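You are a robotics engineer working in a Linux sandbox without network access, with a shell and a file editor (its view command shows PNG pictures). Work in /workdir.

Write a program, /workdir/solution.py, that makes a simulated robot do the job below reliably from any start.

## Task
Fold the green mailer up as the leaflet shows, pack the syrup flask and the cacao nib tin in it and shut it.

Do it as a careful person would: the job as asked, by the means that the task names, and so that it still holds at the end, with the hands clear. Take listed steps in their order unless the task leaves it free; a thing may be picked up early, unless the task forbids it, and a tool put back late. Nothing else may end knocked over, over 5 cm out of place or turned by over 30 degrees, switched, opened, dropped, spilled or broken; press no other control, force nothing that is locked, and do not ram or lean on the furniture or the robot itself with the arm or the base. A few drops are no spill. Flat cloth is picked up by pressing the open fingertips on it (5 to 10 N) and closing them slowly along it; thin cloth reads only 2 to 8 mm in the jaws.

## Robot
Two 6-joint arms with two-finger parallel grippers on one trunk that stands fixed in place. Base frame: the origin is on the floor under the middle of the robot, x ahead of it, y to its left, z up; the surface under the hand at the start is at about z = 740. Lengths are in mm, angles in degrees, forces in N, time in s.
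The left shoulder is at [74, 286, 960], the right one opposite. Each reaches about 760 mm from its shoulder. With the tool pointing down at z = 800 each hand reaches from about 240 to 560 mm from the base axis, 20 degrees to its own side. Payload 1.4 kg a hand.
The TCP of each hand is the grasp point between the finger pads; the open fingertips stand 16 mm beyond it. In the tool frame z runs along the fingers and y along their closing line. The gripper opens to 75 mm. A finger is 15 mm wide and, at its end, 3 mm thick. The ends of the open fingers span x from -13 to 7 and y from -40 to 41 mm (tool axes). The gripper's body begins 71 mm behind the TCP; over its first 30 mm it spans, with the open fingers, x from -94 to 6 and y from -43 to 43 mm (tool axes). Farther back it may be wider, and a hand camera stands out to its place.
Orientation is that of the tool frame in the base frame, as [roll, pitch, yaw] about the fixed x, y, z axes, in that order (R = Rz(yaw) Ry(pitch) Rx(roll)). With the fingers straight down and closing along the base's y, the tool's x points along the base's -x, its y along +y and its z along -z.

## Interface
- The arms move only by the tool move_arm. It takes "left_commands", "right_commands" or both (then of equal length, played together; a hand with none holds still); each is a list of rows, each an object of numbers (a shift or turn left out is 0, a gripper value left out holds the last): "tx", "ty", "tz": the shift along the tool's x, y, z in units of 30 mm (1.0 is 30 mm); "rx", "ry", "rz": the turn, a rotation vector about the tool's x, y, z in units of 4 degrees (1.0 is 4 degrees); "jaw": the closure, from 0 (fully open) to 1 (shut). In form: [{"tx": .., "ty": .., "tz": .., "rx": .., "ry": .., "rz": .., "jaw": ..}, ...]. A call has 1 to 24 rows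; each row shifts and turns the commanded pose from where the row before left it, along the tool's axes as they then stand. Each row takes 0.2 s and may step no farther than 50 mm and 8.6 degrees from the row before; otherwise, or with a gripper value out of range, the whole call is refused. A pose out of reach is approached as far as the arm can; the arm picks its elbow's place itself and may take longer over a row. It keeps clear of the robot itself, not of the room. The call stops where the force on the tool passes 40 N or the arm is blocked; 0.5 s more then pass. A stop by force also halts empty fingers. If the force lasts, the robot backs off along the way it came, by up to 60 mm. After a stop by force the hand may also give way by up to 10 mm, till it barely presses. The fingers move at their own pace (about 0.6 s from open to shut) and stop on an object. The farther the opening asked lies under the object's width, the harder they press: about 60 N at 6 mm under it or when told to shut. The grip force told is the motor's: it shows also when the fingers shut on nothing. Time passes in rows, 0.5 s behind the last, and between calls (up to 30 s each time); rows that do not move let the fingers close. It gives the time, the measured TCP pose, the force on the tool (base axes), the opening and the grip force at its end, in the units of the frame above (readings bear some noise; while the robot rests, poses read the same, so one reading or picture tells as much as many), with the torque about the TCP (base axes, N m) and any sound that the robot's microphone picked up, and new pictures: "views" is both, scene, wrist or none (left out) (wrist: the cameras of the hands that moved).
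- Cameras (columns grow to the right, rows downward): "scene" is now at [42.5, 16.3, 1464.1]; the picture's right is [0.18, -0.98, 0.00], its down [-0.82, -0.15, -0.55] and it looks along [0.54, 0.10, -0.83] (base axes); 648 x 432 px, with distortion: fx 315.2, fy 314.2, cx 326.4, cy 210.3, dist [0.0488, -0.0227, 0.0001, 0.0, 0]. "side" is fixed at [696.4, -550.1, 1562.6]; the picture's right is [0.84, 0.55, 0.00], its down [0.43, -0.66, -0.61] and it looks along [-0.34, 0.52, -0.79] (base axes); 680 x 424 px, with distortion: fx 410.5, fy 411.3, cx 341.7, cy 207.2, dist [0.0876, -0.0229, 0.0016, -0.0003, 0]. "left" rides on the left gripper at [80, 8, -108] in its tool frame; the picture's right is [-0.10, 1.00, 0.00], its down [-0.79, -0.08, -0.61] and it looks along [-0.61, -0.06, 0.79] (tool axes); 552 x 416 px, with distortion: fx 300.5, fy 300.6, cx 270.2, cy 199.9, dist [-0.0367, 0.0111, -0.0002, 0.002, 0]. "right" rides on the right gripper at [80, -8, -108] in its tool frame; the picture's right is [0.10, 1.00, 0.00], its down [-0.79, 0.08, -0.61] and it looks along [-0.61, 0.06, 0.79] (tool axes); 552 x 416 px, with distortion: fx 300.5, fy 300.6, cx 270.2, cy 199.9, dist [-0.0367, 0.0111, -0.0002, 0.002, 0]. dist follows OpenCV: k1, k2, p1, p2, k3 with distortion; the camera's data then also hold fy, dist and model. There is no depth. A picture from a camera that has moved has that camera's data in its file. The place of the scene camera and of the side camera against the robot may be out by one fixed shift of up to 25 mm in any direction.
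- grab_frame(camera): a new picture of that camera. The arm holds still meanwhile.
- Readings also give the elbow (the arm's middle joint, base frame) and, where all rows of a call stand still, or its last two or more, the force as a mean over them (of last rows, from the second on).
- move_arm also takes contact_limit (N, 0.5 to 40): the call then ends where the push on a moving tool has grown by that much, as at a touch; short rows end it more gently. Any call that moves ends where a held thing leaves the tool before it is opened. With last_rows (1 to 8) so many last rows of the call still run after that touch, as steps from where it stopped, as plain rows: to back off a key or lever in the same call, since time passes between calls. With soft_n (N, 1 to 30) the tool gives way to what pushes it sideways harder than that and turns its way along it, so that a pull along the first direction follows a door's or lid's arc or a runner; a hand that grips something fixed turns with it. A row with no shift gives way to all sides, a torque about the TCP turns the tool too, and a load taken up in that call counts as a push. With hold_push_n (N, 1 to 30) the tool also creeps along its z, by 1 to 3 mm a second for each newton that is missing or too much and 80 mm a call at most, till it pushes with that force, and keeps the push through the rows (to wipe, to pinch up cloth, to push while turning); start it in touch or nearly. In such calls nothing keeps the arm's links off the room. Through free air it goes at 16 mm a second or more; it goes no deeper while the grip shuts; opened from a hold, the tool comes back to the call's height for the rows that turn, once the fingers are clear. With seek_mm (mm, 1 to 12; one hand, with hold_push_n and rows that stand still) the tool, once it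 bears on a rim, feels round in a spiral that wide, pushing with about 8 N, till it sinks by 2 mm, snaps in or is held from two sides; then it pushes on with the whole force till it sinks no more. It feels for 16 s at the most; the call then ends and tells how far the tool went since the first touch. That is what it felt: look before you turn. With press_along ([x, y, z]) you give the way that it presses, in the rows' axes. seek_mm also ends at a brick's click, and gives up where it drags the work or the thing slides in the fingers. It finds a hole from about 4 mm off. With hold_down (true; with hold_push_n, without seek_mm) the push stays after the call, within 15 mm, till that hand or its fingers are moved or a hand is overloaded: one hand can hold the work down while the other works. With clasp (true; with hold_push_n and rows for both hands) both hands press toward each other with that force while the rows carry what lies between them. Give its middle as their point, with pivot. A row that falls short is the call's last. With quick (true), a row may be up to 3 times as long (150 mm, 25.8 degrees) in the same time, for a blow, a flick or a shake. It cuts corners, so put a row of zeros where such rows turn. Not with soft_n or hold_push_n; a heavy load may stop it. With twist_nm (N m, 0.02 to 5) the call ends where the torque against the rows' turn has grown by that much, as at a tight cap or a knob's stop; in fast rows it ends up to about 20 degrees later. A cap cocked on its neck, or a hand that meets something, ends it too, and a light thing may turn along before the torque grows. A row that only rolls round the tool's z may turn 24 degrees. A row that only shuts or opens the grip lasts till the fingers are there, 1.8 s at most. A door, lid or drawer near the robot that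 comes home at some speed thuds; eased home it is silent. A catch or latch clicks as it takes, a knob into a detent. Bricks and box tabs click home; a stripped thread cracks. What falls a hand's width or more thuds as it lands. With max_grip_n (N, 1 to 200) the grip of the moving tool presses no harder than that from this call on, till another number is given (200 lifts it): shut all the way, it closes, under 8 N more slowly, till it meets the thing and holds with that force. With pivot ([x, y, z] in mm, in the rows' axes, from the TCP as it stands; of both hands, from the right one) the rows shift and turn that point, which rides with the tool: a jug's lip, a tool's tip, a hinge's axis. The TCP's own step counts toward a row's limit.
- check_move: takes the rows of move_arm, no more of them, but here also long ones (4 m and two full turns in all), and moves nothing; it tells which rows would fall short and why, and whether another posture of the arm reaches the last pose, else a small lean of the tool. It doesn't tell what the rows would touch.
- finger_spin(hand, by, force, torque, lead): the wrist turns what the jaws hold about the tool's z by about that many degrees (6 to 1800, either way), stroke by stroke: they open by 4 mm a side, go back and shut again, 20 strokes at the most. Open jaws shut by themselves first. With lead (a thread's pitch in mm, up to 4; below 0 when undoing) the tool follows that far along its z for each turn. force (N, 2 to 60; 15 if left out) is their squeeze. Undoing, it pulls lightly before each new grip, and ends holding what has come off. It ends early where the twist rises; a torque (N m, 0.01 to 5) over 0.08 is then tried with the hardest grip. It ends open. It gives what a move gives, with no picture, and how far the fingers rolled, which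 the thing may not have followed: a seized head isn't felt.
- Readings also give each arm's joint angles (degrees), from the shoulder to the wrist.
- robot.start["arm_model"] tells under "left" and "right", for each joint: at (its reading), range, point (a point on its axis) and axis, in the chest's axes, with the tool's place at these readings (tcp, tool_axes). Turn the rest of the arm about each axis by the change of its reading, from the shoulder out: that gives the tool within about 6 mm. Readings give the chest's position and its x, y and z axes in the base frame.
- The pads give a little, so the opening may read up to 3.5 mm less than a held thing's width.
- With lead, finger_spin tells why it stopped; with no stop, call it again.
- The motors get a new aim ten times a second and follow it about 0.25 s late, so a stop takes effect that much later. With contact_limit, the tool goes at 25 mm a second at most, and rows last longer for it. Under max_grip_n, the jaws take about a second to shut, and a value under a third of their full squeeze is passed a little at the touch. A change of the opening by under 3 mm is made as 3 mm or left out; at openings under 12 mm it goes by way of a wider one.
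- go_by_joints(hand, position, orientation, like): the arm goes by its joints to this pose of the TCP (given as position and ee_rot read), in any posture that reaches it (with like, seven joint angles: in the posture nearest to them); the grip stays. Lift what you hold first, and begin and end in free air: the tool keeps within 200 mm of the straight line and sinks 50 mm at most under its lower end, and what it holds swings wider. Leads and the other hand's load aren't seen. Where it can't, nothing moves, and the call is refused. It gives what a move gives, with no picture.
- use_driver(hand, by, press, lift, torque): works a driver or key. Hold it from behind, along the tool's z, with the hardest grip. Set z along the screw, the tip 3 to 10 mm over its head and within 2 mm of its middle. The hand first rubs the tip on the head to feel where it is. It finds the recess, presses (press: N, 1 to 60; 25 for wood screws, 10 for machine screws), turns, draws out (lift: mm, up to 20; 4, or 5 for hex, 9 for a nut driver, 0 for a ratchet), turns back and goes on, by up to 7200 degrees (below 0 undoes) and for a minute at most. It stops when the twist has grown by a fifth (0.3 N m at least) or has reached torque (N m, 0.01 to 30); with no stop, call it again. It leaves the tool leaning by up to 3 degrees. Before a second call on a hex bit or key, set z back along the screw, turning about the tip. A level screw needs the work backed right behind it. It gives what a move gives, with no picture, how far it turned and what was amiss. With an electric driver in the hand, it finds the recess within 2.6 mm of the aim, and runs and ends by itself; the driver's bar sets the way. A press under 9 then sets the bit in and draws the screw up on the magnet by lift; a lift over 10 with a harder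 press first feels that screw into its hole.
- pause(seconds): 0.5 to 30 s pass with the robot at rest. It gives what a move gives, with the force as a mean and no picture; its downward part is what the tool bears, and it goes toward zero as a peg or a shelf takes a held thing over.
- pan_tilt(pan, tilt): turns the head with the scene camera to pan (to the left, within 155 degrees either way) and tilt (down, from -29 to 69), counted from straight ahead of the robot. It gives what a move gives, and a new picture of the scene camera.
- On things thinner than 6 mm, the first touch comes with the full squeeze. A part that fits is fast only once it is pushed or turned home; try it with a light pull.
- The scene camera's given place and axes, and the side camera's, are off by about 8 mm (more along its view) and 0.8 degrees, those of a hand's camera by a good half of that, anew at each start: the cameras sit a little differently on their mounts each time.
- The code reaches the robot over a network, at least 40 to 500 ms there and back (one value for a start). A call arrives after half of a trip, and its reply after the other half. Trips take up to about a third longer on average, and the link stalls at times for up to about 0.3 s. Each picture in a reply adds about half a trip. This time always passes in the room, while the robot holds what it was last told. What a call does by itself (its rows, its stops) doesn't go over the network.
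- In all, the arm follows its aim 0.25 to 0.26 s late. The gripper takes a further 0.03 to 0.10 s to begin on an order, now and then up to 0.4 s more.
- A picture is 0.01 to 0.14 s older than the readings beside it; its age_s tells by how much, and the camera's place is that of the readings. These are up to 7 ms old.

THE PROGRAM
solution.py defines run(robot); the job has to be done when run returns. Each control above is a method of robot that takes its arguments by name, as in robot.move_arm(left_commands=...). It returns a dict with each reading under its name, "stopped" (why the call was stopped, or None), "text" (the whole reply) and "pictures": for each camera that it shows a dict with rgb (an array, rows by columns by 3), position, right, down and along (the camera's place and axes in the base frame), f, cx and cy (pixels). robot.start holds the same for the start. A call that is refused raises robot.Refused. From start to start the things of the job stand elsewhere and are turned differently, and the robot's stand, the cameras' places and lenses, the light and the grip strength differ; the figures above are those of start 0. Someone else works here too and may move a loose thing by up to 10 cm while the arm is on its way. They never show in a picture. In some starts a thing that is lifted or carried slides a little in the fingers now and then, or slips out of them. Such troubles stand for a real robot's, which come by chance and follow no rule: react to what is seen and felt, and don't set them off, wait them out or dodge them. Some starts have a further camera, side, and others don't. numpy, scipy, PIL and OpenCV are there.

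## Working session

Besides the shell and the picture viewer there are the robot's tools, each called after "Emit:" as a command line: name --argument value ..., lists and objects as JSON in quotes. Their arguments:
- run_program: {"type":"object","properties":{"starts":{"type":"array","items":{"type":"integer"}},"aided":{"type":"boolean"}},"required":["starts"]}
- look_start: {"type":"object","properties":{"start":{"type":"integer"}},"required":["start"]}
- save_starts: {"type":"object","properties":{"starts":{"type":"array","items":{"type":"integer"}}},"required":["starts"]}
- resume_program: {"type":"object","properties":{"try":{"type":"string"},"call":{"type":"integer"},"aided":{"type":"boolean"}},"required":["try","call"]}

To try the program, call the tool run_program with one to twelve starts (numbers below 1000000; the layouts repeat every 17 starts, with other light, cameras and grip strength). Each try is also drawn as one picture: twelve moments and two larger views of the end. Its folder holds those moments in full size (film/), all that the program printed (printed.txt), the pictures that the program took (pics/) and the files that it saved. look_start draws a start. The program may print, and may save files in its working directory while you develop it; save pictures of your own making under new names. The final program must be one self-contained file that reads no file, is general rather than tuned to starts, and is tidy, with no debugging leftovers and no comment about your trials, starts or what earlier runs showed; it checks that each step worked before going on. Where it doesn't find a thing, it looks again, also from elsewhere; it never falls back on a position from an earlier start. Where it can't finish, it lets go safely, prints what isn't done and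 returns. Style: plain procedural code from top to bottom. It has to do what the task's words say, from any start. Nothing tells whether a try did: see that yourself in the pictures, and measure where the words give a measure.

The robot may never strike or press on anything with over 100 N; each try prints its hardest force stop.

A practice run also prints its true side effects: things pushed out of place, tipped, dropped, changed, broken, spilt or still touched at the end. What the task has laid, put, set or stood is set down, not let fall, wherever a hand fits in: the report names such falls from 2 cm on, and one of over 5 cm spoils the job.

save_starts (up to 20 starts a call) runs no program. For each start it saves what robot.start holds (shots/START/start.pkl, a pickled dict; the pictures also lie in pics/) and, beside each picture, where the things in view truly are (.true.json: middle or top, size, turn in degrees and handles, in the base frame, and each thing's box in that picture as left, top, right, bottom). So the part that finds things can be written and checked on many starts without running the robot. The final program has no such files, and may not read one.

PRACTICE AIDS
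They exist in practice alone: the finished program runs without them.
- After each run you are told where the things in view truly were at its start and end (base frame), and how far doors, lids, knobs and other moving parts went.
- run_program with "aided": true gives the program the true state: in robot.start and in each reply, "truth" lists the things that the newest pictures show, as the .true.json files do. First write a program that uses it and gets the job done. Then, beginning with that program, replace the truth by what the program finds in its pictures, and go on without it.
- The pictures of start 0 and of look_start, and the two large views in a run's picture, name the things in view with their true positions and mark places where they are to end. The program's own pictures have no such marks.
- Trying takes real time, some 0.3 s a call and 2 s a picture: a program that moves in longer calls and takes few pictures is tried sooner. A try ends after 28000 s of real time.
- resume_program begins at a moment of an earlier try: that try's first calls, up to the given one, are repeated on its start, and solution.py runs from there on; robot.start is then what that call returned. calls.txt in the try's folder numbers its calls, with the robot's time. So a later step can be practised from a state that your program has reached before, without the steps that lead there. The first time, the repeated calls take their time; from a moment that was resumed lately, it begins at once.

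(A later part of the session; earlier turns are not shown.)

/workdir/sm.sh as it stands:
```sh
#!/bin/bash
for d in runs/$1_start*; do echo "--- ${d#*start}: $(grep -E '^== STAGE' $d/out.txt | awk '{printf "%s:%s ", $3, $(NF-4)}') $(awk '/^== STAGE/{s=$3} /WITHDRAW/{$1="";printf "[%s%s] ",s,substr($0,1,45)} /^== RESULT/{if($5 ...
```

```bash
cd /workdir && sed -n 640,899p job.py; cat mailer.py
```

```text
    hand = hand_for(place)
    if norm(from_shoulder(hand, place)) > 460 or abs(local(box_frame(place))[0][0]) < 230:
        slide_item(name, place)
        place = locate(name)

    def over(z):
        p = vec(*place[:2], TABLE + z)
        turns = [rot(2, place[2] + k) @ ori(hand, 90, 15) for k in (0, 180)]
        return spot((p, min(turns, key=lambda R: abs(ik(hand, (vec(*p[:2], TABLE), R))[0][5] + 20))))

    go(hand, *swing(hand, over(110)), over(55), gap=75)
    seen = find_item(wrist_view(hand), name)
    if seen is None or norm(seen[:2] - place[:2]) > 22 or abs((seen[2] - place[2] + 90) % 180 - 90) > 10:
        raise Setback('the ' + name + ' is not where it was')
    place[:2] += .65 * (seen[:2] - place[:2])
    near(hand, over(35), over(8), step=15, tolerance=2, mask=(1, 1, 0))
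    if here(hand).p[2] > TABLE + 17:
        raise Setback('the fingers did not get down beside the ' + name)
    go(hand, S['aim'][hand], gap=0, max_grip_n=25, rest=5)
    if not 46 < opening(hand) < 57:
        raise Setback('the ' + name + ' is not in the fingers')
    return hand


def pack(name):
    survey()
    if name in S['packed'] and in_mailer(name):
        return True
    hand = pick(name)
    origin, height = S['aim'][hand], here(hand).p[2] - TABLE
    floor = CARD + sum(ITEMS[below][2] for below in S['packed'] if below != name)

    def inside(z, down=0, x=0):
        return at((-side(hand) * x, 5 - z * .14, height + floor + z + 3), ori(hand, 90, 15, 8), (0, 0, -down))

    S['packed'] = list(dict.fromkeys(S['packed'] + [name]))
    try:
        go(hand, shifted(origin, [0, 0, 45]))
        go(hand, *swing(hand, inside(45 - floor, 0, 210)))
        survey()
        go(hand, inside(96 - floor, 0, 180), inside(96 - floor))
        bias = near(hand, inside(15), tolerance=3, step=20, mask=(1, 1, 0))
        go(hand, shifted(inside(-1, 2), bias), step=8)
        if lag(hand, inside(0))[2] < -20 or opening(hand) < 40:
            raise Setback('the ' + name + ' did not get down into the mailer')
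    except Setback:
        if opening(hand) > 40:
            go(hand, shifted(S['aim'][hand], [0, 0, TABLE + 115 - S['aim'][hand].p[2]]))
            go(hand, *swing(hand, shifted(origin, [0, 0, 100])), shifted(origin, [0, 0, 25]))
            go(hand, origin, step=8)
        raise
    go(hand, slack(S['aim'][hand]), gap=60, rest=3)
    go(hand, inside(100 - floor), inside(130 - floor, 0, 215))
    park(hand)
    return in_mailer(name)


# ---------------------------------------------------------------- the lid

WINGS = 'left wing', 'right wing'


def crease_wings():
    """Both hands pinch the wings and bend them forward, in turn far past square."""
    def on_wing(hand, angle, out=0):
        grip = vec(-side(hand) * (118 + out), 183.6 + out * .7, CARD / 2), rot(0, -90) @ ori(hand, 90, 52)
        S['folds'][hand + ' wing'] = angle  # dev
        return at(*compose(panel(hand + ' wing', {'back': 90, hand + ' wing': angle}), grip))

    angles = {h: S['folds'][h + ' wing'] for h in HANDS}
    go_both(lambda h: swing(h, on_wing(h, angles[h], 54)), gap=50)
    go_both(lambda h: on_wing(h, angles[h]), step=20)
    go_both(lambda h: on_wing(h, angles[h]), gap=0, max_grip_n=200, rest=2)
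    if not all(.8 < opening(h) < 5 for h in HANDS):
        raise Setback('a wing is not in the fingers')
    set_place((385, 0, -90))
    for turns in (((25, 25), (50, 45), (82, 45), (116, 45)), ((85, 52), (60, 60), (60, 88), (60, 116)),
                  ((60, 88), (60, 60))):
        go_both(lambda h: [on_wing(h, pair[HANDS.index(h)]) for pair in turns], step=15)
    go_both(lambda h: on_wing(h, 60), gap=30, rest=1)
    go_both(lambda h: on_wing(h, 60, 44))
    S['folds'].update(dict.fromkeys(WINGS, 60))


def squeeze_wings():
    """Astride the lid, the fingers press both wings flat against it, from where they spring back to square."""
    def astride_lid(hand, x, front, gap, inward=0):
        s = -side(hand)
        p, R = compose(panel('lid', {'back': 90}), (vec(s * x, 187.6, front), rot(0, -90) @ ori(hand, 90, 65)))
        return at(p, R, (-s * inward, 0, 0), finger(R, (0, -1, 0), gap))

    def path(*stops):
        return lambda h: [astride_lid(h, *stop) for stop in stops]

    go_both(lambda h: swing(h, astride_lid(h, 170, 70, 54)) + [astride_lid(h, 150, 38, 54)], gap=54)
    go_both(path((112, 38, 54)), step=15)
    S['folds'].update(dict.fromkeys(WINGS, 100))  # dev
    go_both(path((96, 41, 54, 2), (74, 42, 54, 4)), step=8)
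    S['folds'].update(dict.fromkeys(WINGS, 172))  # dev
    go_both(path((54, 33, 40, 3), (45, 21, 24, 1.5), (41, 5, 6)), step=5, gap=0, gradual=True, max_grip_n=200, rest=2)
    S['folds'].update(dict.fromkeys(WINGS, 93))
    go_both(path((48, 25, 28), (80, 42, 54)), step=10, gap=54, gradual=True)
    go_both(path((170, 40, 54)))


def fold_wings():
    folds = survey(scan=WINGS)
    if min(folds[name] for name in WINGS) < 50:
        crease_wings()
        folds = survey(scan=WINGS)
    for _ in range(2):
        if 50 <= min(folds[name] for name in WINGS) < 88:
            squeeze_wings()
            folds = survey(scan=WINGS)
    park(*HANDS)
    return min(folds[name] for name in WINGS) > 85


def crease_tuck():
    """The hand pinches the tuck flap and bends it forward, tipping the mailer back to have room for the turn."""
    def on_tuck(tilt, angle, out=0, back=0, down=0, moment=0):
        folds, tip_back = {'back': 90, 'lid': tilt / 10, 'tuck': angle}, rot(0, -tilt)
        grip = vec(40 + out / 2, 269.3 + out, CARD / 2), rot(0, -90) @ ori('right', 90, 28)
        pose = compose((vec(0, 58, 0) - tip_back @ [0, 58, 0], tip_back), compose(panel('tuck', folds), grip))
        S['folds'].update(folds)  # dev
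        return at(*pose, (0, back, -down), twist=(moment, 0, 0))

    angle = np.clip(survey(scan=['tuck'])['tuck'], 0, 60)
    go('right', *swing('right', on_tuck(0, angle, 55)), gap=50)
    go('right', on_tuck(0, angle), step=20)
    pinch('right', on_tuck(0, angle))
    go('right', on_tuck(12, max(20, angle), 0, .2, 5, 90), on_tuck(25, 60, 0, -.6, 4.5, 200),
       on_tuck(35, 95, 0, -.6, 4.5, 290), on_tuck(42, 119, 0, -1, 4.5, 350), step=15)
    go('right', on_tuck(32, 95, 0, -1, 3, 200), on_tuck(15, 72, 0, -.3, 3, 80), on_tuck(0, 58, 0, 0, 2), step=15)
    go('right', on_tuck(0, 58), gap=40, rest=1)
    go('right', on_tuck(0, 58, 45), shifted(on_tuck(0, 58, 45), 130 * S['box'][1][:, 0]))
    S['folds'].update(tuck=60, lid=0)
    return survey(scan=['tuck'])['tuck'] > 48


def tuck_in():
    """One finger bends the tuck flap under, the other bears on the lid; so held, the flap is led in behind the
    front wall."""
    def on_flap(lid, tuck, turn, gap, back=0, down=0, lean=55, r=42):
        folds, R = {'back': 90, 'lid': lid, 'tuck': tuck}, rot(0, turn) @ ori('right', 90, lean)
        S['folds'].update(folds)  # dev
        return at(on('tuck', folds, (-3, 235.3 + r, 0)), R, (0, back, -down), finger(R, (0, -1, 0), gap, 5))

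    over, axes = shifted(on_flap(0, 60, -20, 68, r=50), [0, 0, 14]), S['box'][1]
    go('right', on_flap(2, 57, 10, 68)._replace(p=over.p + axes @ [45, -20, 35]), shifted(over, axes @ [10, 0, 15]),
       over, gap=68)
    go('right', on_flap(1, 62, -22, 68, -.3, .8, r=50), on_flap(7, 88, -24, 68, .4, 2.4, r=44), step=8)
    near('right', on_flap(7, 113, -26, 68, .8, 3.8), step=8, mask=(0, 0, 1), tolerance=2.5)
    near('right', on_flap(8, 115, -26, 46, 0, 3), step=8, gap=46, gradual=True, rest=1, mask=(0, 0, 1), tolerance=2.5)
    track('right', *(on_flap(lid, 116, lid - 35, 46, -1.2, 3, 55 - lid / 4) for lid in (20, 32, 44, 54, 63)), step=10)
    p, R = local(tip('right'))
    rear = p + R @ finger(R, (0, 1, 0), 46, 5)

    def on_lid(gap, turn, y, z, down):
        Q = rot(0, turn) @ ori('right', 90, 42)
        return at((rear[0], rear[1] + y, z), Q, (0, -.8, -down), finger(Q, (0, 1, 0), gap, 5))

    S['folds'].update(lid=70, tuck=103)  # dev
    go('right', on_lid(53, 14, -1, rear[2] - 3, 4.5), step=6, gap=53, gradual=True)
    go('right', on_lid(66, -8, -3, rear[2] - 8, 4.5), step=6, gap=66, gradual=True)
    S['folds'].update(lid=83, tuck=96)


def lid_from_side():
    """The angles of the lid and its flap; from above, a lid that is ajar looks shut."""
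    go('left', *swing('left', at((-190, 10, 130), ori('left', 90, 45))), gap=75)
    S['folds'] = fit_mailer(wrist_view('left'), S['place'], S['folds'], scan=['lid', 'tuck'])[1]
    park('left')
    return S['folds']['lid'], S['folds']['tuck']


def shut_lid():
    def on_lid(z, down=0):
        R = rot(0, -12) @ ori('right', 90, 42)
        return at((-3, -22, z), R, (0, -.8, -down), finger(R, (0, 1, 0), 66, 5))

    if S['folds']['lid'] > 20:
        survey()
        lid_from_side()
    else:
        survey('tuck')
    if S['folds']['lid'] < 62:
        tuck_in()
    else:
        go('right', *swing('right', on_lid(150)), on_lid(110), gap=66)
    go('right', on_lid(79, 5), on_lid(69, 12), step=8)
    S['folds'].update(lid=90, tuck=90)
    down = local(here('right'))[0][2] < 79
    go('right', on_lid(76), on_lid(150))
    park('right')
    survey()
    lid, tuck = lid_from_side()
    return down and lid > 84 and tuck > 50


# ---------------------------------------------------------------- the job

def withdraw():
    """Open the fingers, draw the hands back along them and take them out of the way, the last one moved first."""
    for h in sorted(HANDS, key=lambda hand: hand not in S['moved']) * 3:
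        try:
            held = spot(tip(h))
            if held.p[2] < 900 or abs(held.p[1]) < 300:
                grips = opening(h) > .8 and S['reply'][h + '_grasp_force'] > 4
                go(h, held, gap=min(75, opening(h) + 20) if grips else None, max_grip_n=200, rest=2)
                go(h, shifted(held, vec(0, 0, 15) - 60 * held.R[:, 2] * [.5, 1, 1]), step=20)
                go(h, shifted(S['aim'][h], [0, 0, max(0, 905 - S['aim'][h].p[2])]))
            if not parked(h):
                go(h, *swing(h, parking(h)))
            reseat(h)
        except Setback:
            continue


def attempt(step, *arguments):
    """Try a step till its own check says that it is done."""
    S['why'] = ''
    for _ in range(4):
        try:
            if step(*arguments):
                return True
            S['why'] = 'its check failed'
        except Setback as setback:
            S['why'] = str(setback)
            withdraw()
    return False


STEPS = [('finding the mailer', measure_arms),
         ('making room round the flask', clear_item, 'syrup flask'),
         ('making room round the tin', clear_item, 'cacao nib tin'),
         ('raising the front and back wall', raise_end_walls),
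         ('setting the mailer straight', straighten, (368, 0, -90), (14, 20, 4)),
         ('folding the left ears in', fold_ears, 'left'),
         ('folding the right ears in', fold_ears, 'right'),
         ('creasing the right wall', crease_right_wall),
         ('rolling the right wall over', close_right_wall),
         ('rolling the left wall over', close_left_wall),
         ('packing the flask', pack, 'syrup flask'),
         ('packing the tin', pack, 'cacao nib tin'),
         ('folding the wings', fold_wings),
         ('folding the tuck flap', crease_tuck),
         ('shutting the lid', shut_lid)]


def run(robot):
    begin(robot)
    S.update(folds={}, packed=[], upright=86.7, rail=4, why='')
    S['mount'] = {h: compose(invert(reading(h)), camera_pose(robot.start['pictures'][h])) for h in HANDS}
    for k, (_, step, *arguments) in enumerate(STEPS):
        if not attempt(step, *arguments):
            withdraw()
            print('Not done:', ', '.join(what for what, *_ in STEPS[k:]) + '.', S['why'])
            return
    print('The mailer is folded, packed and shut.')


# ---------------------------------------------------------------- the mailer

# each panel's parent, a point of its crease, the way it extends from there and its corners, in the flat blank
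PANELS = {
    'base': (None, (0, 0), (0, 0), [(-93.2, -56.5), (93.2, -56.5), (93.2, 56.5), (-93.2, 56.5)]),
    'front': ('base', (0, -56.5), (0, -1), [(-90, -124.6), (90, -124.6), (90, -56.5), (-90, -56.5)]),
    'back': ('base', (0, 56.5), (0, 1), [(-90, 56.5), (90, 56.5), (90, 125.6), (-90, 125.6)]),
    'lid': ('back', (0, 125.6), (0, 1), [(-82, 125.6), (82, 125.6), (82, 235.3), (-82, 235.3)]),
    'tuck': ('lid', (0, 235.3), (0, 1), [(-77.7, 235.3), (77.7, 235.3), (77.7, 283), (72, 293), (60, 297.3),
                                         (-60, 297.3), (-72, 293), (-77.7, 283)])}
for which in HANDS:
    for part, parent, corners in (
            (' wall', 'base', [(93.2, 57.2), (93.2, -57.2), (162.3, -57.2), (162.3, 57.2)]),
            (' top', which + ' wall', [(162.3, 53.2), (162.3, -53.2), (169, -53.2), (169, 53.2)]),
            (' lining', which + ' top', [(169, 53.2), (169, -53.2), (236.5, -50.8), (236.5, 50.8)]),
            (' front ear', 'front', [(90, -58.8), (90, -122.5), (120, -121), (143, -108), (143, -59.5)]),
            (' back ear', 'back', [(90, 58.8), (90, 122.5), (120, 121), (143, 108), (143, 59.5)]),
            (' wing', 'lid', [(82, 127), (82, 229), (142.5, 207.5), (142.5, 174), (125, 148.7), (104, 133)])):
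        PANELS[which + part] = (parent, (-side(which) * corners[0][0], 0), (-side(which), 0),
                                [(-side(which) * x, y) for x, y in corners])


def panel(name, folds):
    """The pose that takes the flat blank to where this panel is, given the angles of the creases."""
    parent, point, way, _ = PANELS[name]
    if parent is None:
        return np.zeros(3), np.eye(3)
    point, R = vec(*point, CARD / 2), rv(vec(way[1], -way[0], 0) * folds.get(name, 0))
    return compose(panel(parent, folds), (point - R @ point, R))


def on(name, folds, point):
    p, R = panel(name, folds)
    return p + R @ vec(*point)


def cut_sides(name):
    """The sides of a panel that are cut edges, not creases."""
    corners = np.array(PANELS[name][3])
    creases = [(point, way) for key, (parent, point, way, _) in PANELS.items() if parent and name in (key, parent)]
    pairs = [[k, (k + 1) % len(corners)] for k in range(len(corners))]
    return [pair for pair in pairs if all(abs((corners[pair] - point) @ way).max() > .1 for point, way in creases)]


CUTS = {name: cut_sides(name) for name in PANELS}
SLOTS = np.array([[(x * u, y * v, CARD) for u, v in ((85.3, 17.5), (90, 17.5), (90, 41), (85.3, 41))]
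                  for x in (1, -1) for y in (1, -1)])


def ori(hand, yaw=0, out=0, back=0):
    """Fingers down in the mailer's axes: yaw 0 has the camera to the front, 90 to the hand's own side;
    the hand leans out to that side and back toward the robot."""
    s = side(hand)
    return rv([back, -s * out, 0]) @ rot(2, 90 - s * yaw) @ DOWN


def at(p, R, push=(0, 0, 0), point=(0, 0, 0), twist=(0, 0, 0)):
    """A spot given in the mailer's axes."""
    axes = S['box'][1]
    return spot(compose(S['box'], (vec(*p), R)), axes @ vec(*push), point, axes @ vec(*twist))


def local(pose):
    return compose(invert(S['box']), pose)
```

```bash
cd /workdir && cat cams.py eyes.py; cat harness.py mk.py
```

```text
# ---------------------------------------------------------------- cameras

def camera_pose(picture):
    u, _, v = np.linalg.svd(np.column_stack([picture['right'], picture['down'], picture['along']]))
    return vec(*picture['position']), u @ v


def project(picture, pose, points):
    Y = (np.asarray(points, float) - pose[0]) @ pose[1]
    z = np.maximum(Y[..., 2], 5)
    x, y = Y[..., 0] / z, Y[..., 1] / z
    k1, k2, p1, p2, k3 = picture.get('dist', np.zeros(5))
    r = np.minimum(x * x + y * y, 2.5)
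    g = 1 + r * (k1 + r * (k2 + r * k3))
    return np.stack([picture['f'] * (x * g + 2 * p1 * x * y + p2 * (r + 2 * x * x)) + picture['cx'],
                     picture.get('fy', picture['f']) * (y * g + p1 * (r + 2 * y * y) + 2 * p2 * x * y)
                     + picture['cy']], -1)


def sample(image, uv):
    return cv2.remap(image, np.float32(uv[..., 0]), np.float32(uv[..., 1]), cv2.INTER_LINEAR)


def mount(hand, x):
    p, R = S['mount'][hand]
    return p + x[15:18], rv(x[18:21]) @ R


HALF = np.array([(0, -114.6), (7, -117.5), (10, -124.6), (93, -124.6), (93, -122.5), (120, -121), (143, -108),
                 (143, -62), (140, -58.8), (93, -58.8), (93, -57.2), (163.5, -57.2), (163.5, -53.2), (235.7, -50.8),
                 (235.7, 50.8), (163.5, 53.2), (163.5, 57.2), (93, 57.2), (93, 58.8), (140, 58.8), (143, 62),
                 (143, 108), (120, 121), (93, 122.5), (83, 127), (100, 131.7), (112.5, 138.3), (125, 148.7),
                 (135, 161), (142.5, 174), (142.5, 207.5), (83, 229), (83, 236), (77.7, 236), (77.7, 279),
                 (75.5, 288), (69, 295), (60, 297.3), (0, 297.3)], float)
OUTLINE = np.vstack([HALF, HALF[-2:0:-1] * [-1, 1]])


def rim(polygon, step=4.0):
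    """Points along an anticlockwise polygon, and their outward normals."""
    points, normals = [], []
    for a, b in zip(polygon, np.roll(polygon, -1, 0)):
        n = int(norm(b - a) / step)
        for k in range(n):
            points.append([*(a + (b - a) * (k + .5) / n), 0])
            normals.append(unit([b[1] - a[1], a[0] - b[0], 0]))
    return np.array(points), np.array(normals)


def fit_flat(picture, pose, search=10):
    """The camera's pose against the flat blank, from the blank's outline, with its information matrix."""
    p, R = pose
    image = cv2.GaussianBlur(picture['rgb'].astype(np.float32), (0, 0), .7)
    red = image[..., 0].copy()
    green = np.float32((image[..., 1] > 1.15 * red) & (image[..., 1] > 40))
    bright = np.float32((red > 100) & (image[..., 1] < 1.1 * red))
    edge, N = rim(OUTLINE)
    soft = cv2.GaussianBlur(green - bright, (0, 0), 3)
    turns = [R @ rv([a, b, 0]) for a in range(-search, search + 1) for b in range(-search, search + 1)]
    scores = [sample(soft, project(picture, (p, Q), np.stack([edge - 4 * N, edge + 4 * N]))) for Q in turns]
    R = turns[np.argmax([np.maximum(v[0], 0) @ np.maximum(-v[1], 0) for v in scores])]
    for reach in (14, 9, 5, 3, 3):
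        P = edge + np.outer(((p - edge) * N).sum(1) < 0, [0, 0, CARD])
        uv = project(picture, (p, R), P)
        n = (project(picture, (p, R), P + np.cross([0, 0, 1], N)) - uv)[:, ::-1] * [1, -1]
        n *= (np.sign(((project(picture, (p, R), P + N) - uv) * n).sum(1)) / (np.hypot(*n.T) + 1e-9))[:, None]
        s = np.arange(-reach - 4, reach + 4.1, .5)
        lines = uv[:, None] + s[None, :, None] * n[:, None]
        values = sample(red, lines)
        slope = values[:, 9:-7] - values[:, 7:-9]
        good = slope * (sample(green, lines)[:, :-16] > .9) * (sample(bright, lines)[:, 16:] > .9)
        i = np.arange(len(P))
        k = np.clip(np.argmax(good * np.exp(-(s[8:-8] / reach) ** 2 / 2), 1), 1, good.shape[1] - 2)
        ok = (good[i, k] > 12) & ((P - p) @ R[:, 2] > 30)
        if ok.sum() < 40:
            return None
        bend = np.minimum(slope[i, k - 1] - 2 * slope[i, k] + slope[i, k + 1], -1e-3)
        offset = s[8:-8][k] + .5 * np.clip(.5 * (slope[i, k - 1] - slope[i, k + 1]) / bend, -1, 1)
        found = uv + offset[:, None] * n

        def misses(x):
            d = project(picture, (p + x[:3], rv(x[3:]) @ R), P[ok]) - found[ok]
            return np.r_[(d * n[ok]).sum(1), x[:3] / 20, x[3:] / 5]

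        fit = least_squares(misses, np.zeros(6), loss='cauchy', f_scale=reach / 4)
        p, R = p + fit.x[:3], rv(fit.x[3:]) @ R
    if np.median(abs(fit.fun)) > .7:
        return None
    spread = 2 * np.linalg.inv(fit.jac.T @ fit.jac) + np.diag([.5] * 3 + [.1] * 3) ** 2
    return dict(pose=(p, R), count=int(ok.sum()), weight=np.linalg.cholesky(np.linalg.inv(spread)).T)


def fingertips(hand, reply):
    """Pairs of (point in the fingertip frame, its pixel) for the finger ends in a wrist picture."""
    picture, gap = reply['pictures'][hand], reply[hand + '_opening']
    pairs = []
    for y in ((-gap / 2 - 1, gap / 2 + 1) if gap > 20 else (0,)):
        point = vec(5.5, y, 0)
        u, v = np.int32(project(picture, S['mount'][hand], point)) - [45, 35]
        patch = cv2.GaussianBlur(picture['rgb'][v:v + 80, u:u + 90, 1].astype(np.float32), (0, 0), .6)
        patch = cv2.resize(patch, None, fx=4, fy=4, interpolation=cv2.INTER_CUBIC)
        dark = np.percentile(patch[-40:], 12)
        level = (dark + np.percentile(patch[:60], 40)) / 2
        for _ in range(2):
            count, labels, stats, _ = cv2.connectedComponentsWithStats(np.uint8(patch < level))
            rooted = [k for k in range(1, count) if stats[k, 1] + stats[k, 3] == len(patch) and stats[k, 1] > 24]
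            if not rooted:
                break
            k = max(rooted, key=lambda j: stats[j, 4])
            top = stats[k, 1]
            columns = np.nonzero(labels[top:top + 10] == k)[1]
            above = patch[top - 20:top - 8, int(columns.mean())].mean()
            level = (patch[top + 10:top + 24, int(columns.mean())].mean() + above) / 2
        else:
            if np.ptp(columns) < 56 and above > 1.4 * dark:
                pairs.append((point, vec(u + (columns.mean() + .5) / 4 - .5, v + top / 4 - .5)))
    return pairs


def box_frame(x):
    return vec(x[0], x[1], TABLE), rot(2, x[2])


def calibrate(views, tips, lenses, guess, spread):
    """Fit both arms' errors and the blank's place to wrist views of the blank and of the fingertips."""
    def unpack(y):
        arms = {h: ARM_MEAN + ARM_SPREAD * y[3 + 21 * k:24 + 21 * k] for k, h in enumerate(HANDS)}
        return guess + spread * y[:3], arms

    def misses(y):
        place, arms = unpack(y)
        out = []
        for h in HANDS:
            m = mount(h, arms[h])
            out += [(project(lenses[h], m, point) - pixel) / .7 for point, pixel in tips[h]]
            if views[h]:
                for view, *pose in zip(views[h], *true_poses(h, np.array([v['q'] for v in views[h]]), arms[h])):
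                    p, R = compose(invert(box_frame(place)), compose(pose, m))
                    turn = np.degrees(cv2.Rodrigues(R @ view['pose'][1].T)[0][:, 0])
                    out.append(view['weight'] @ np.r_[p - view['pose'][0], turn])
        r = np.concatenate(out)
        return np.r_[y, r / (1 + r * r / 4) ** .25]

    fit = least_squares(misses, np.zeros(45))
    S['place'], S['arm'] = unpack(fit.x)
    return float(np.sqrt(np.mean(fit.fun[45:] ** 2)))


# ---------------------------------------------------------------- seeing the mailer

PLATE = [(170, -400, 893), (170, 400, 893), (-100, 400, 893), (-100, -400, 893)]
View = namedtuple('View', 'picture pose colours green known')


def balanced(picture):
    """The picture with the table top made white."""
    rgb = cv2.GaussianBlur(picture['rgb'].astype(np.float32), (0, 0), .5)
    light = rgb.min(2)
    return rgb / np.median(rgb[light >= np.percentile(light, 80)], 0)


def warm(colours):
    red, green, blue = np.moveaxis(colours, 2, 0)
    return (red - blue > .22 * (red + blue) + .015) & (red > 1.1 * green)


def view_of(picture, pose):
    """How much of each pixel is green card, and which pixels the robot does not hide."""
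    colours, square = balanced(picture), np.ones((3, 3), np.uint8)
    excess = colours[..., 1] - colours[..., 0]
    tint = excess / (colours[..., 1] + colours[..., 0] + .03)
    pure = np.clip((tint / np.median(np.r_[.25, tint[tint > .12]]) - .3) / .45, 0, 1)
    wide = np.ones((5, 5), np.uint8)
    share = np.clip(1.12 * excess / np.maximum(cv2.dilate(cv2.blur(excess, (3, 3)), wide), .05), 0, 1)
    green = np.maximum(pure, share * cv2.dilate(pure, wide))
    links, hands = np.zeros((2, *green.shape), np.uint8)
    for h in HANDS:
        tips, _, joints, _ = (value[0] for value in chain(h, ik(h, reading(h))[0]))
        for mask, a, b, width in ((links, joints[1], joints[2], 100), (links, joints[2], joints[3], 95),
                                  (hands, joints[3], tips, 280)):
            depth = ((a + b) / 2 - pose[0]) @ pose[1][:, 2]
            if depth > 150:
                cv2.line(mask, *np.int32(project(picture, pose, [a, b])).tolist(), 1, int(picture['f'] * width / depth))
    cv2.fillConvexPoly(links, np.int32(project(picture, pose, PLATE)), 1)
    dark = hands & (colours.max(2) < .52) & (pure < .3) & ~warm(colours)
    dark = cv2.morphologyEx(dark, cv2.MORPH_OPEN, np.ones((4, 4), np.uint8))
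    return View(picture, pose, colours, green, np.float32(links | cv2.dilate(dark, square, iterations=2) == 0))


def drawn(view, place, folds, window):
    """The mailer's green faces as they would show in a window (left, top, width, height) of a view."""
    pose = compose(invert(box_frame(place)), view.pose)
    canvas, slabs = np.zeros((window[3] * 3, window[2] * 3), np.uint8), []
    for name, (_, _, _, corners) in PANELS.items():
        p, R = panel(name, folds)
        heights = (0, CARD) if (pose[0] - p) @ R[:, 2] > CARD / 2 else (CARD, 0)
        slabs.append((name, np.array([[(x, y, z) for x, y in corners] for z in heights]) @ R.T + p))

    def pixels(points):
        return np.int32((project(view.picture, pose, points) - window[:2] + 1 / 3) * 48)

    for name, slab in sorted(slabs, key=lambda s: -norm(s[1].mean((0, 1)) - pose[0])):
        far, near = pixels(slab)
        cv2.fillConvexPoly(canvas, cv2.convexHull(np.vstack([far, near])), 255, 8, 4)
        for i, j in CUTS[name]:
            cv2.fillConvexPoly(canvas, np.array([far[i], far[j], near[j], near[i]]), 0, 8, 4)
        cv2.fillConvexPoly(canvas, near, 255, 8, 4)
        if name == 'base':
            cv2.fillPoly(canvas, list(pixels(SLOTS)), 0, 8, 4)
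    return np.float32(cv2.resize(canvas, window[2:], interpolation=cv2.INTER_AREA)) / 255


def search_mailer(view, place, folds, turns):
    """Where in the whole picture the mailer fits best."""
    signs, best = (2 * view.green - 1) * view.known, (-np.inf, None)
    size = signs.shape[::-1]
    for turn in turns:
        u, v = np.int32(project(view.picture, view.pose, vec(*place[:2], TABLE))).tolist()
        shape = drawn(view, place + [0, 0, turn], folds, (u - 150, v - 150, 300, 300))
        scores = cv2.filter2D(signs, -1, shape, anchor=(150, 150), borderType=cv2.BORDER_CONSTANT)
        if scores.max() > best[0]:
            best = scores.max(), vec(*on_table(view, np.unravel_index(scores.T.argmax(), size))[:2], place[2] + turn)
    return best[1]


def on_table(view, pixel, height=0):
    """The point of a level over the table that shows at a pixel."""
    ray = vec(0, 0, 1)
    for _ in range(6):
        ray[:2] += (pixel - project(view.picture, (np.zeros(3), np.eye(3)), ray * 100)) / view.picture['f']
    ray = view.pose[1] @ ray
    return view.pose[0] + ray * (TABLE + height - view.pose[0][2]) / ray[2]


def fit_mailer(view, place, folds, free=(), scan=()):
    """The mailer's place and the angles of the free creases that match a view best, and the share left amiss.
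    The creases in scan are tried through their whole range."""
    names = list(dict.fromkeys([*scan, *free]))
    reach = np.array([(x, y, z) for x in (-260, 260) for y in (-150, 320) for z in (0, 130)], float)
    corners = project(view.picture, compose(invert(box_frame(place)), view.pose), reach)
    low, high = (np.int32(np.clip(c, 0, view.green.shape[::-1])).tolist() for c in (corners.min(0), corners.max(0)))
    window = *low, high[0] - low[0], high[1] - low[1]
    green, known = (image[low[1]:high[1], low[0]:high[0]] for image in (view.green, view.known))
    x = vec(*place, *(folds.get(name, 0) for name in names))
    steps = vec(1.5, 1.5, .5, *[2.5] * len(names))
    most = vec(*[np.inf] * 3, *(94 if name in ('front', 'back') else 140 for name in names))

    def misses(y, blur):
        wrong = (drawn(view, y[:3], {**folds, **dict(zip(names, y[3:]))}, window) - green) * known
        return cv2.GaussianBlur(wrong, (0, 0), blur).ravel()

    for blur in (3, 1.5, .8):
        for k in range(3, 3 + len(scan) * (blur > 1)):
            trials = [np.r_[x[:k], angle, x[k + 1:]] for angle in (x[k], *np.arange(0, min(most[k], 121), 8))]
            x = min(trials, key=lambda y: norm(misses(y, .8)))
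        for _ in range(4):
            r = misses(x, blur)
            J = np.array([misses(x + d, blur) - misses(x - d, blur) for d in np.diag(steps)]).T / 2
            move_by = -np.linalg.solve(J.T @ J + .02 * np.eye(len(x)), J.T @ r)
            trials = [np.minimum(x + steps * np.clip(move_by * f, -6, 6), most) for f in (0, .5, 1, 2)]
            x = min(trials, key=lambda y: norm(misses(y, blur)))
            if abs(move_by).max() < .15:
                break
    folds = {**folds, **dict(zip(names, x[3:].tolist()))}
    shape = drawn(view, x[:3], folds, window) * known
    near_it = cv2.dilate(shape, np.ones((9, 9), np.uint8)) > .5
    return x[:3], folds, float((abs(misses(x, 1.2)).reshape(shape.shape)[near_it] > .5).sum() / (shape.sum() + 1))


# ---------------------------------------------------------------- seeing the flask and the tin

# length (without the flask's cap), width and height
ITEMS = {'syrup flask': vec(92, 52, 22), 'cacao nib tin': vec(80, 52, 20)}


def item_mask(view, name):
    """The pixels that have an item's colour."""
    red, _, blue = np.moveaxis(view.colours, 2, 0)
    return np.uint8(warm(view.colours) & ((red > .55) & (red - blue > .3) if name == 'syrup flask' else red < .62))


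def block(view, size, place, floor=0):
    """The outline in a view of a block that stands on the table."""
    corners = np.array([(x, y, z) for x in (-.5, .5) for y in (-.5, .5) for z in (0, 1)]) * size + [0, 0, floor]
    p, R = box_frame(place)
    return cv2.convexHull(np.float32(project(view.picture, view.pose, corners @ R.T + p)))[:, 0]


def find_item(view, name):
    """The place (x, y, turn) of an item that lies flat on the table, or None."""
    size, found = ITEMS[name], []
    red, green, blue = np.moveaxis(view.colours, 2, 0)
    stain = np.clip(2 * (red - blue) if name == 'syrup flask' else 1.7 - 2 * green - view.green, 0, 1)

    def contrasts(place, width):
        outline = block(view, size - [1, 1, 0], place)
        sides = np.roll(outline, -1, 0) - outline
        lengths = np.hypot(*sides.T)
        points = outline[:, None] + np.linspace(.1, .9, 9)[:, None] * sides[:, None]
        normals = (sides[:, ::-1] * [1, -1] / lengths[:, None])[:, None] * width
        steps = sample(stain, points - normals) - sample(stain, points + normals)
        return steps, sample(view.known, points) * lengths[:, None] / (9 * lengths.sum())

    def score(place, width):
        return -np.multiply(*contrasts(place, width)).sum()

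    mask = cv2.morphologyEx(item_mask(view, name), cv2.MORPH_CLOSE, np.ones((5, 5), np.uint8))
    for contour in cv2.findContours(mask, cv2.RETR_EXTERNAL, cv2.CHAIN_APPROX_NONE)[0]:
        place = vec(*on_table(view, np.float32(cv2.minAreaRect(contour)[0]), size[2] * .7)[:2], 0)
        area = cv2.contourArea(block(view, size, place))
        if not (150 < place[0] < 850 and abs(place[1]) < 750
                and .35 * area < cv2.contourArea(cv2.convexHull(contour)) < 1.5 * area):
            continue
        pixel = area ** .5 / 30
        place = min((place + [x, y, turn] for x in (-7, 0, 7) for y in (-7, 0, 7) for turn in range(-90, 90, 12)),
                    key=lambda guess: score(guess, 2 * pixel))
        for width in (1.6 * pixel, max(.9, .6 * pixel)):
            place = minimize(score, place, width, 'Nelder-Mead',
                             options=dict(initial_simplex=place + 3 * np.eye(4, 3), xatol=.2, fatol=.002)).x
        steps, weights = contrasts(place, max(1.2, pixel))
        found.append(((weights * (steps > .2)).sum(), place))
    sure, place = max(found, key=lambda f: f[0], default=(0, None))
    return place if sure > .62 else None


import pickle, time, zlib, base64, sys, traceback
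np.set_printoptions(precision=0, suppress=True, linewidth=250)
CAP=1100; LOG=[]; CALLS=[0]; TRUE={}; SEEN={}; REC=[]; PICS=[0]
NAME={'front wall':'front','back wall':'back','lid':'lid','tuck flap':'tuck'}
for h_ in HANDS:
    for a_,b_ in (('outer wall','wall'),('wall top','top'),('inner wall','lining'),('front ear','front ear'),('back ear','back ear'),('lid wing','wing')): NAME[h_+' '+a_]=h_+' '+b_
def short(n): return n if ' ' not in n else n[0].upper()+''.join(w[0] for w in n.split()[1:]) if 'ear' in n else n[0].upper()+n.split()[1][:3]
def log(*a):
    with open('out.txt','a') as f: f.write(' '.join(str(x) for x in a)+'\n')
def iv(v): return '('+' '.join('%d'%round(x) for x in v)+')'
class Spy:
    def __init__(s,r): s.r=r; s.start=r.start
    def __getattr__(s,n):
        f=getattr(s.r,n)
        if n=='Refused': return f
        def g(**k):
            o=f(**k); CALLS[0]+=1
            if o.get('t',0)>s.start['t']+CAP: raise SystemError('time cap')
            for t in o.get('truth',[]):
                if 'now' in t and t['name'][13:] in NAME: TRUE[NAME[t['name'][13:]]]=round(t['now'])
                elif t['name']=='green mailer': TRUE['box']=iv([*t['centre'],t['yaw'],t['tilt']])
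                elif t['name'] in ITEMS: TRUE[t['name'][:5]]=iv([*t['centre'],t['yaw'],t['tilt']])
            if n=='go_by_joints':
                h=k['hand']; log(CALLS[0],'t%.0f'%o['t'],'RESEAT',h,*['%s %s'%(iv(reading(h,r)[0]-S['command'][h][0]),iv(rlog(reading(h,r)[1]@S['command'][h][1].T))) for r in (S['reply'],o)],o['stopped'])
            return o
        return g
def changes():
    o=['%s=%s'%(short(k),v) for k,v in TRUE.items() if v!=SEEN.get(k,0) and (isinstance(v,str) or abs(v-SEEN.get(k,0))>1)]
    SEEN.update({k:v for k,v in TRUE.items() if isinstance(v,str) or abs(v-SEEN.get(k,0))>1}); return ' '.join(o)
def caller():
    f=sys._getframe(2)
    while f and f.f_code.co_name in ('g','moved','move','go','go_both','play','near','make_up','pinches','rolled','<dictcomp>','track','pinch','<listcomp>','<lambda>','survey','survey_','scene_view','<genexpr>','wrist_view','find_item_'): f=f.f_back
    return '%s:%d'%(f.f_code.co_name,f.f_lineno-OFFSET)
play_=play
def play(spots,jaws,options):
    n=CALLS[0]; aims={h:path[-1] for h,path in spots.items()}
    try: play_(spots,jaws,options)
    finally:
        if CALLS[0]>n: moved(aims,S['reply'])
def moved(k,o):
    parts=[]; B=S.get('box',(np.zeros(3),np.eye(3)))
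    for h in HANDS:
        if h in k:
            p=here(h).p; d=B[1].T@(k[h].p-p)
            parts.append('%s%s lag%s F%s o%.0f'%(h[0],iv(B[1].T@(p-B[0])),iv(d),iv(B[1].T@vec(*o[h+'_ft_force'])),o[h+'_opening']))
            if 'stand_end' in caller(): parts.append('roll %.1f/%.1f'%tuple(np.degrees(np.arcsin((B[1].T@R)[2,1]*np.sign((B[1].T@R)[1,1]))) for R in (here(h).R,k[h].R)))
    log(CALLS[0],'t%.0f'%o['t'],caller(),*parts,'|',changes(),*['!! '+str(o[x])[:150] for x in ('heard','stopped') if o.get(x)],*(['!! SHORT '+re.search(r'\w+ hand out of reach.*',o['text'])[0][:260]] if 'as far as the arm can' in o['text'] else []))
lid_=lid_from_side
def lid_from_side():
    r=lid_(); log(CALLS[0],'  SIDE',iv(r),'true',TRUE.get('lid'),TRUE.get('tuck'),'place',iv(REC[-1]['out'][0]),'amiss %.2f'%LAST[0]); return r
survey_,fit_,find_item_,attempt_,calibrate_,withdraw_,run_=survey,fit_mailer,find_item,attempt,calibrate,withdraw,run
LAST=[None]
def fit_mailer(view,place,folds,free=(),scan=()):
    r=fit_(view,place,folds,free,scan); LAST[0]=r[2]
    REC.append(dict(call=CALLS[0],pose=view.pose,known=np.packbits(view.known>.5),place=place,folds=dict(folds),free=tuple(free),scan=tuple(scan),out=r,true=dict(TRUE),picture={k:v for k,v in view.picture.items() if k!='rgb'},jpg=cv2.imencode('.png',view.picture['rgb'])[1] if r[2]>9 else None))
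    return r
def survey(*free,**k):
    t=time.process_time(); who=caller()
    try: return survey_(*free,**k)
    finally:
        names=list(dict.fromkeys([*k.get('scan',()),*free]))
        log(CALLS[0],'  SURVEY',who,iv(S['place']),'true',TRUE.get('box'),'amiss %.2f'%LAST[0],*['%s %.0f/%s'%(short(n),S['folds'].get(n,0),TRUE.get(n)) for n in names],'cpu %.1f'%(time.process_time()-t),'|',changes())
def find_item(view,name):
    r=find_item_(view,name); log(CALLS[0],'  ITEM',name,None if r is None else iv(r),'true',TRUE.get(name[:5])); return r
def calibrate(views,tips,*a):
    t=time.process_time(); r=calibrate_(views,tips,*a)
    log('  CAL',[len(v) for v in views.values()],[len(v) for v in tips.values()],'rms %.2f'%r,iv(S['place']),'true',TRUE.get('box'),'cpu %.1f'%(time.process_time()-t)); return r
def withdraw():
    log('  WITHDRAW',S['why'])
    for c in ('side','scene'):
        if c in S['robot'].start['pictures'] or c in S.get('cameras',()): S['robot'].grab_frame(camera=c)
    log(CALLS[0],'   ',changes()); withdraw_()
def plain(x):
    if isinstance(x,Spot): return ('Spot',*x)
    if isinstance(x,dict): return {k:plain(v) for k,v in x.items()}
    return x
def unplain(x):
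    if isinstance(x,tuple) and x and isinstance(x[0],str) and x[0]=='Spot': return Spot(*x[1:])
    if isinstance(x,dict): return {k:unplain(v) for k,v in x.items()}
    return x
STAGE=[0]; FIRST=[0]
def attempt(step,*a):
    k=STAGE[0]; STAGE[0]+=1
    if k<FIRST[0] or k>UPTO: return True
    if k==FIRST[0] and ST:
        FRESH=dict(S)
        S.update(unplain(STATE[0]['S'])); TRUE.update(STATE[0]['true']); SEEN.update(TRUE); CALLS[0]=STATE[0]['calls']; S['reply']={**STATE[0]['reply'],'pictures':{}}; S.update(upright=FRESH['upright'])
    S.setdefault('cameras',list(S['robot'].start.get('pictures',{})))
    state=dict(S=plain({x:v for x,v in S.items() if x not in('robot','reply')}),true=TRUE,calls=CALLS[0],stage=k,reply={x:v for x,v in S['reply'].items() if x not in('pictures','truth')})
    open('s%d.state'%k,'w').write(base64.b64encode(zlib.compress(pickle.dumps(state))).decode())
    log('== STAGE',k,step.__name__,*a,'call',CALLS[0],'t',S['reply']['t'],'real %.0f'%(time.time()-T0))
    def tried(*a):
        r=step(*a); log('== RESULT',k,step.__name__,r,'|',' '.join('%s=%s'%(short(n),v) for n,v in TRUE.items() if v)); return r
    try: return attempt_(tried,*a)
    finally: pickle.dump(REC,open('rec.pkl','wb'))
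STATE=[]; T0=time.time()
def run(robot):
    spy=Spy(robot)
    if ST:
        states=[pickle.loads(zlib.decompress(base64.b64decode(s))) for s in ST]
        STATE.append(min(states,key=lambda s:sum(norm(vec(*s['reply'][h+'_joint angles'])-robot.start[h+'_joint angles']) for h in HANDS if h+'_joint angles' in robot.start)+abs(s['reply']['t']-robot.start['t'])))
        FIRST[0]=STATE[0]['stage']; spy.start={**STATE[0]['reply'],'pictures':{h:dict(position=[0,0,0],right=[1,0,0],down=[0,1,0],along=[0,0,1]) for h in HANDS}}
    try: run_(spy)
    except Exception:
        log('CRASH',traceback.format_exc()); print('CRASH')
    log('== END t',S['reply']['t'],'real %.0f'%(time.time()-T0))
"""python3 mk.py [final] | [upto=K] [runs/xxx/sK.state ...]"""
import sys,py_compile
parts=[''.join(l for l in open(f) if not l.rstrip().endswith('# dev')) for f in ('arms.py','cams.py','mailer.py','eyes.py','job.py')]
src=''.join(parts)
if sys.argv[1:]!=['final']:
    upto=[int(a[5:]) for a in sys.argv[1:] if a.startswith('upto=')] or [99]
    off=''.join(parts[:4]).count('\n')
    src+='\nOFFSET=%d; UPTO=%d\nST=%r\n'%(off,upto[0],[open(a).read() for a in sys.argv[1:] if a.endswith('.state')])+open('harness.py').read()
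    open('job_built.py','w').write(parts[4])
open('solution.py','w').write(src); py_compile.compile('solution.py',doraise=True); print(src.count('\n'),'lines')
```

```bash
cd /workdir && cat /tmp/p1.py; cat sew.py; python3 sew.py 049; ./sm.sh 049
```

```text
import re
def sub(f,a,b,n=1):
    s=open(f).read(); assert s.count(a)>=1,(f,a); assert n==0 or s.count(a)==n,(f,a,s.count(a)); open(f,'w').write(s.replace(a,b))
import re,sys,glob
for f in sorted(glob.glob('runs/%s_start*/out.txt'%sys.argv[1])):
    tr={}; out=None
    for l in open(f):
        for k,v in re.findall(r'\b(back|front|Lbe|Lfe)=(-?\d+)',l.split('|')[-1]): tr[k]=int(v)
        m=re.search(r'stand_end_walls:(\d+) l\((-?\d+) (-?\d+) (-?\d+)\).* o(\d+) roll (\S+)',l)
        if m and int(m[4])>90:
            if out: print(out)
            out='%s b%d f%d Lbe%d Lfe%d :'%(f[14:-8],tr['back'],tr['front'],tr['Lbe'],tr['Lfe'])
        elif m and int(m[4])>78: pre='y%s r%s'%(m[3],m[6].split('/')[0])
        elif m and int(m[5])>70: out+=' pre %s touch y%s |'%(pre,m[3])
        elif m: last='g%s y%s r%s'%(m[5],m[3],m[6])
        m=re.search(r'SURVEY stand_end_walls.*back (\d+/\d+) front (\d+/\d+)',l)
        if m: out+=' %s b%s f%s;'%(last,m[1],m[2])
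        if 'WITHDRAW' in l and out: out+=' W:'+l.strip()[9:40]
        if 'RESULT 8' in l: print(out,l.split()[4]); out=None
    if out: print(out)
102 b64 f70 Lbe76 Lfe82 : pre y5 r0.4 touch y5 | g46 y6 r0.9/0.0 b74/74 f78/77; g32 y2 r-3.0/-4.2 b78/79 f82/81; g20 y-3 r-11.2/-10.8 b62/64 f69/92; W:the end walls do not stand upri
102 b64 f70 Lbe72 Lfe77 : pre y9 r0.6 touch y13 | g45 y9 r1.2/0.0 b81/81 f72/71; W:the end walls do not stand upri
102 b64 f70 Lbe72 Lfe79 : pre y4 r0.2 touch y7 | g45 y8 r0.9/0.0 b78/78 f73/74; W:the end walls do not stand upri
102 b64 f70 Lbe72 Lfe79 : pre y-1 r-0.2 touch y5 | g45 y5 r0.8/0.0 b76/76 f75/76; g32 y8 r2.0/0.9 b79/78 f82/83; g20 y4 r-1.8/-2.6 b89/88 f91/92; g25 y3 r-3.7/-4.1 b87/87 f89/90; g27 y2 r-4.3/-5.5 b87/87 f88/90; W:a place is out of reach W:a place is out of reach
111 b65 f71 Lbe84 Lfe85 : pre y4 r-0.3 touch y7 | g46 y5 r2.2/0.0 b79/79 f75/75; g32 y8 r4.6/3.4 b84/84 f81/81; g24 y8 r8.6/8.3 b87/87 f85/85; g24 y10 r11.7/11.5 b86/86 f86/87; True
113 b66 f70 Lbe80 Lfe86 : pre y4 r-0.1 touch y7 | g45 y8 r1.5/0.0 b76/77 f80/79; g32 y6 r-1.4/-3.4 b84/84 f83/82; g28 y7 r-2.9/-3.8 b86/87 f85/83; True
121 b65 f70 Lbe81 Lfe89 : pre y6 r-0.0 touch y13 | g45 y7 r2.7/0.0 b79/79 f71/70; W:the end walls do not stand upri
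121 b65 f68 Lbe81 Lfe89 : pre y1 r0.1 touch y8 | g46 y7 r2.3/0.0 b78/78 f71/70; W:the end walls do not stand upri
121 b65 f70 Lbe81 Lfe89 : pre y-3 r0.4 touch y0 | g46 y4 r2.2/0.0 b76/76 f81/82; g32 y1 r-2.5/-5.1 b84/84 f85/85; g28 y0 r-4.1/-6.5 b85/85 f86/86; True
122 b67 f71 Lbe78 Lfe87 : pre y5 r0.4 touch y10 | g45 y9 r1.3/0.0 b79/79 f74/74; g33 y12 r4.8/3.8 b82/83 f81/81; g23 y12 r7.2/6.1 b87/87 f85/84; True
124 b65 f71 Lbe78 Lfe87 : pre y4 r0.0 touch y6 | g46 y7 r2.5/0.0 b76/76 f79/79; g32 y5 r0.6/-2.5 b84/84 f83/82; g28 y7 r0.9/-1.7 b86/86 f85/84; g23 y6 r1.1/-0.9 b87/87 f87/86; True
129 b64 f71 Lbe80 Lfe84 : pre y5 r0.0 touch y8 | g46 y5 r0.7/0.0 b78/78 f76/74; g33 y7 r2.7/2.5 b83/83 f79/80; g21 y7 r6.9/7.7 b87/87 f84/85; g21 y9 r11.1/12.0 b86/86 f86/86; True
130 b66 f70 Lbe78 Lfe87 : pre y4 r0.2 touch y7 | g45 y7 r1.9/0.0 b76/76 f77/76; g32 y7 r1.3/-0.5 b83/83 f80/80; g22 y7 r4.2/3.2 b87/87 f85/86; g22 y8 r6.7/6.3 b86/86 f86/86; True
--- 102: 0:0 1:23 2:32 3:40 4:80 5:81 6:95 7:110 8:126  [8 the end walls do not stand upright] [8 the end walls do not stand upright] [8 the end walls do not stand upright] [8 roll_wall:555 SHORT/CRASH] [8 a place is out of reach] [8 withdraw:832 SHORT/CRASH] [8 a place is out of reach] 
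--- 111: 0:0 1:23 2:25 3:33 4:74 5:75 6:90 7:105 8:121 9:170 10:225 11:244 12:263 13:281 14:290  [9 the left finger did not get under the side w] 
--- 113: 0:0 1:23 2:32 3:41 4:115 5:116 6:130 7:145 8:161 9:208 10:244 11:266 12:284 13:302 14:311  [3 the right finger did not get under the side ] 
--- 121: 0:0 1:23 2:34 3:42 4:82 5:83 6:98 7:112 8:128 9:208 10:264 11:284 12:305 13:323 14:332  [8 the end walls do not stand upright] [8 the end walls do not stand upright] [9 the left finger did not get under the side w] 
--- 122: 0:0 1:23 2:25 3:33 4:78 5:79 6:95 7:110 8:126 9:173 10:208 11:227 12:246 13:264 14:273  [14 False] [14 the mailer is not seen as expected] [14 the mailer is not seen as expected] [14 the mailer is not seen as expected] [14 the mailer is not seen as expected] 
--- 124: 0:0 1:23 2:34 3:42 4:92 5:93 6:109 7:125 8:141 9:191 10:245 11:265 12:285 13:303 14:312  [9 the left finger did not get under the side w] 
--- 129: 0:0 1:23 2:32 3:41 4:114 5:115 6:129 7:144 8:160 9:207 10:243 11:261 12:279 13:297 14:326  [3 the right finger did not get under the side ] [13 crease_tuck:753 SHORT/CRASH] [13 a place is out of reach] [13 withdraw:833 SHORT/CRASH] [13 withdraw:833 SHORT/CRASH] [13 withdraw:833 SHORT/CRASH] [13 crease_tuck:753 SHORT/CRASH] [13 a place is out of reach] [13 withdraw:833 SHORT/CRASH] [13 withdraw:833 SHORT/CRASH] [13 withdraw:833 SHORT/CRASH] [14 stopped in row 1 (right hand): the held thin] [14 the mailer is not seen as expected] [14 the mailer is not seen as expected] [14 the mailer is not seen as expected] [14 the mailer is not seen as expected] 
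--- 130: 0:0 1:23 2:32 3:41 4:89 5:90 6:104 7:119 8:135 9:183 10:217 11:235 12:252 13:270 14:279  
```

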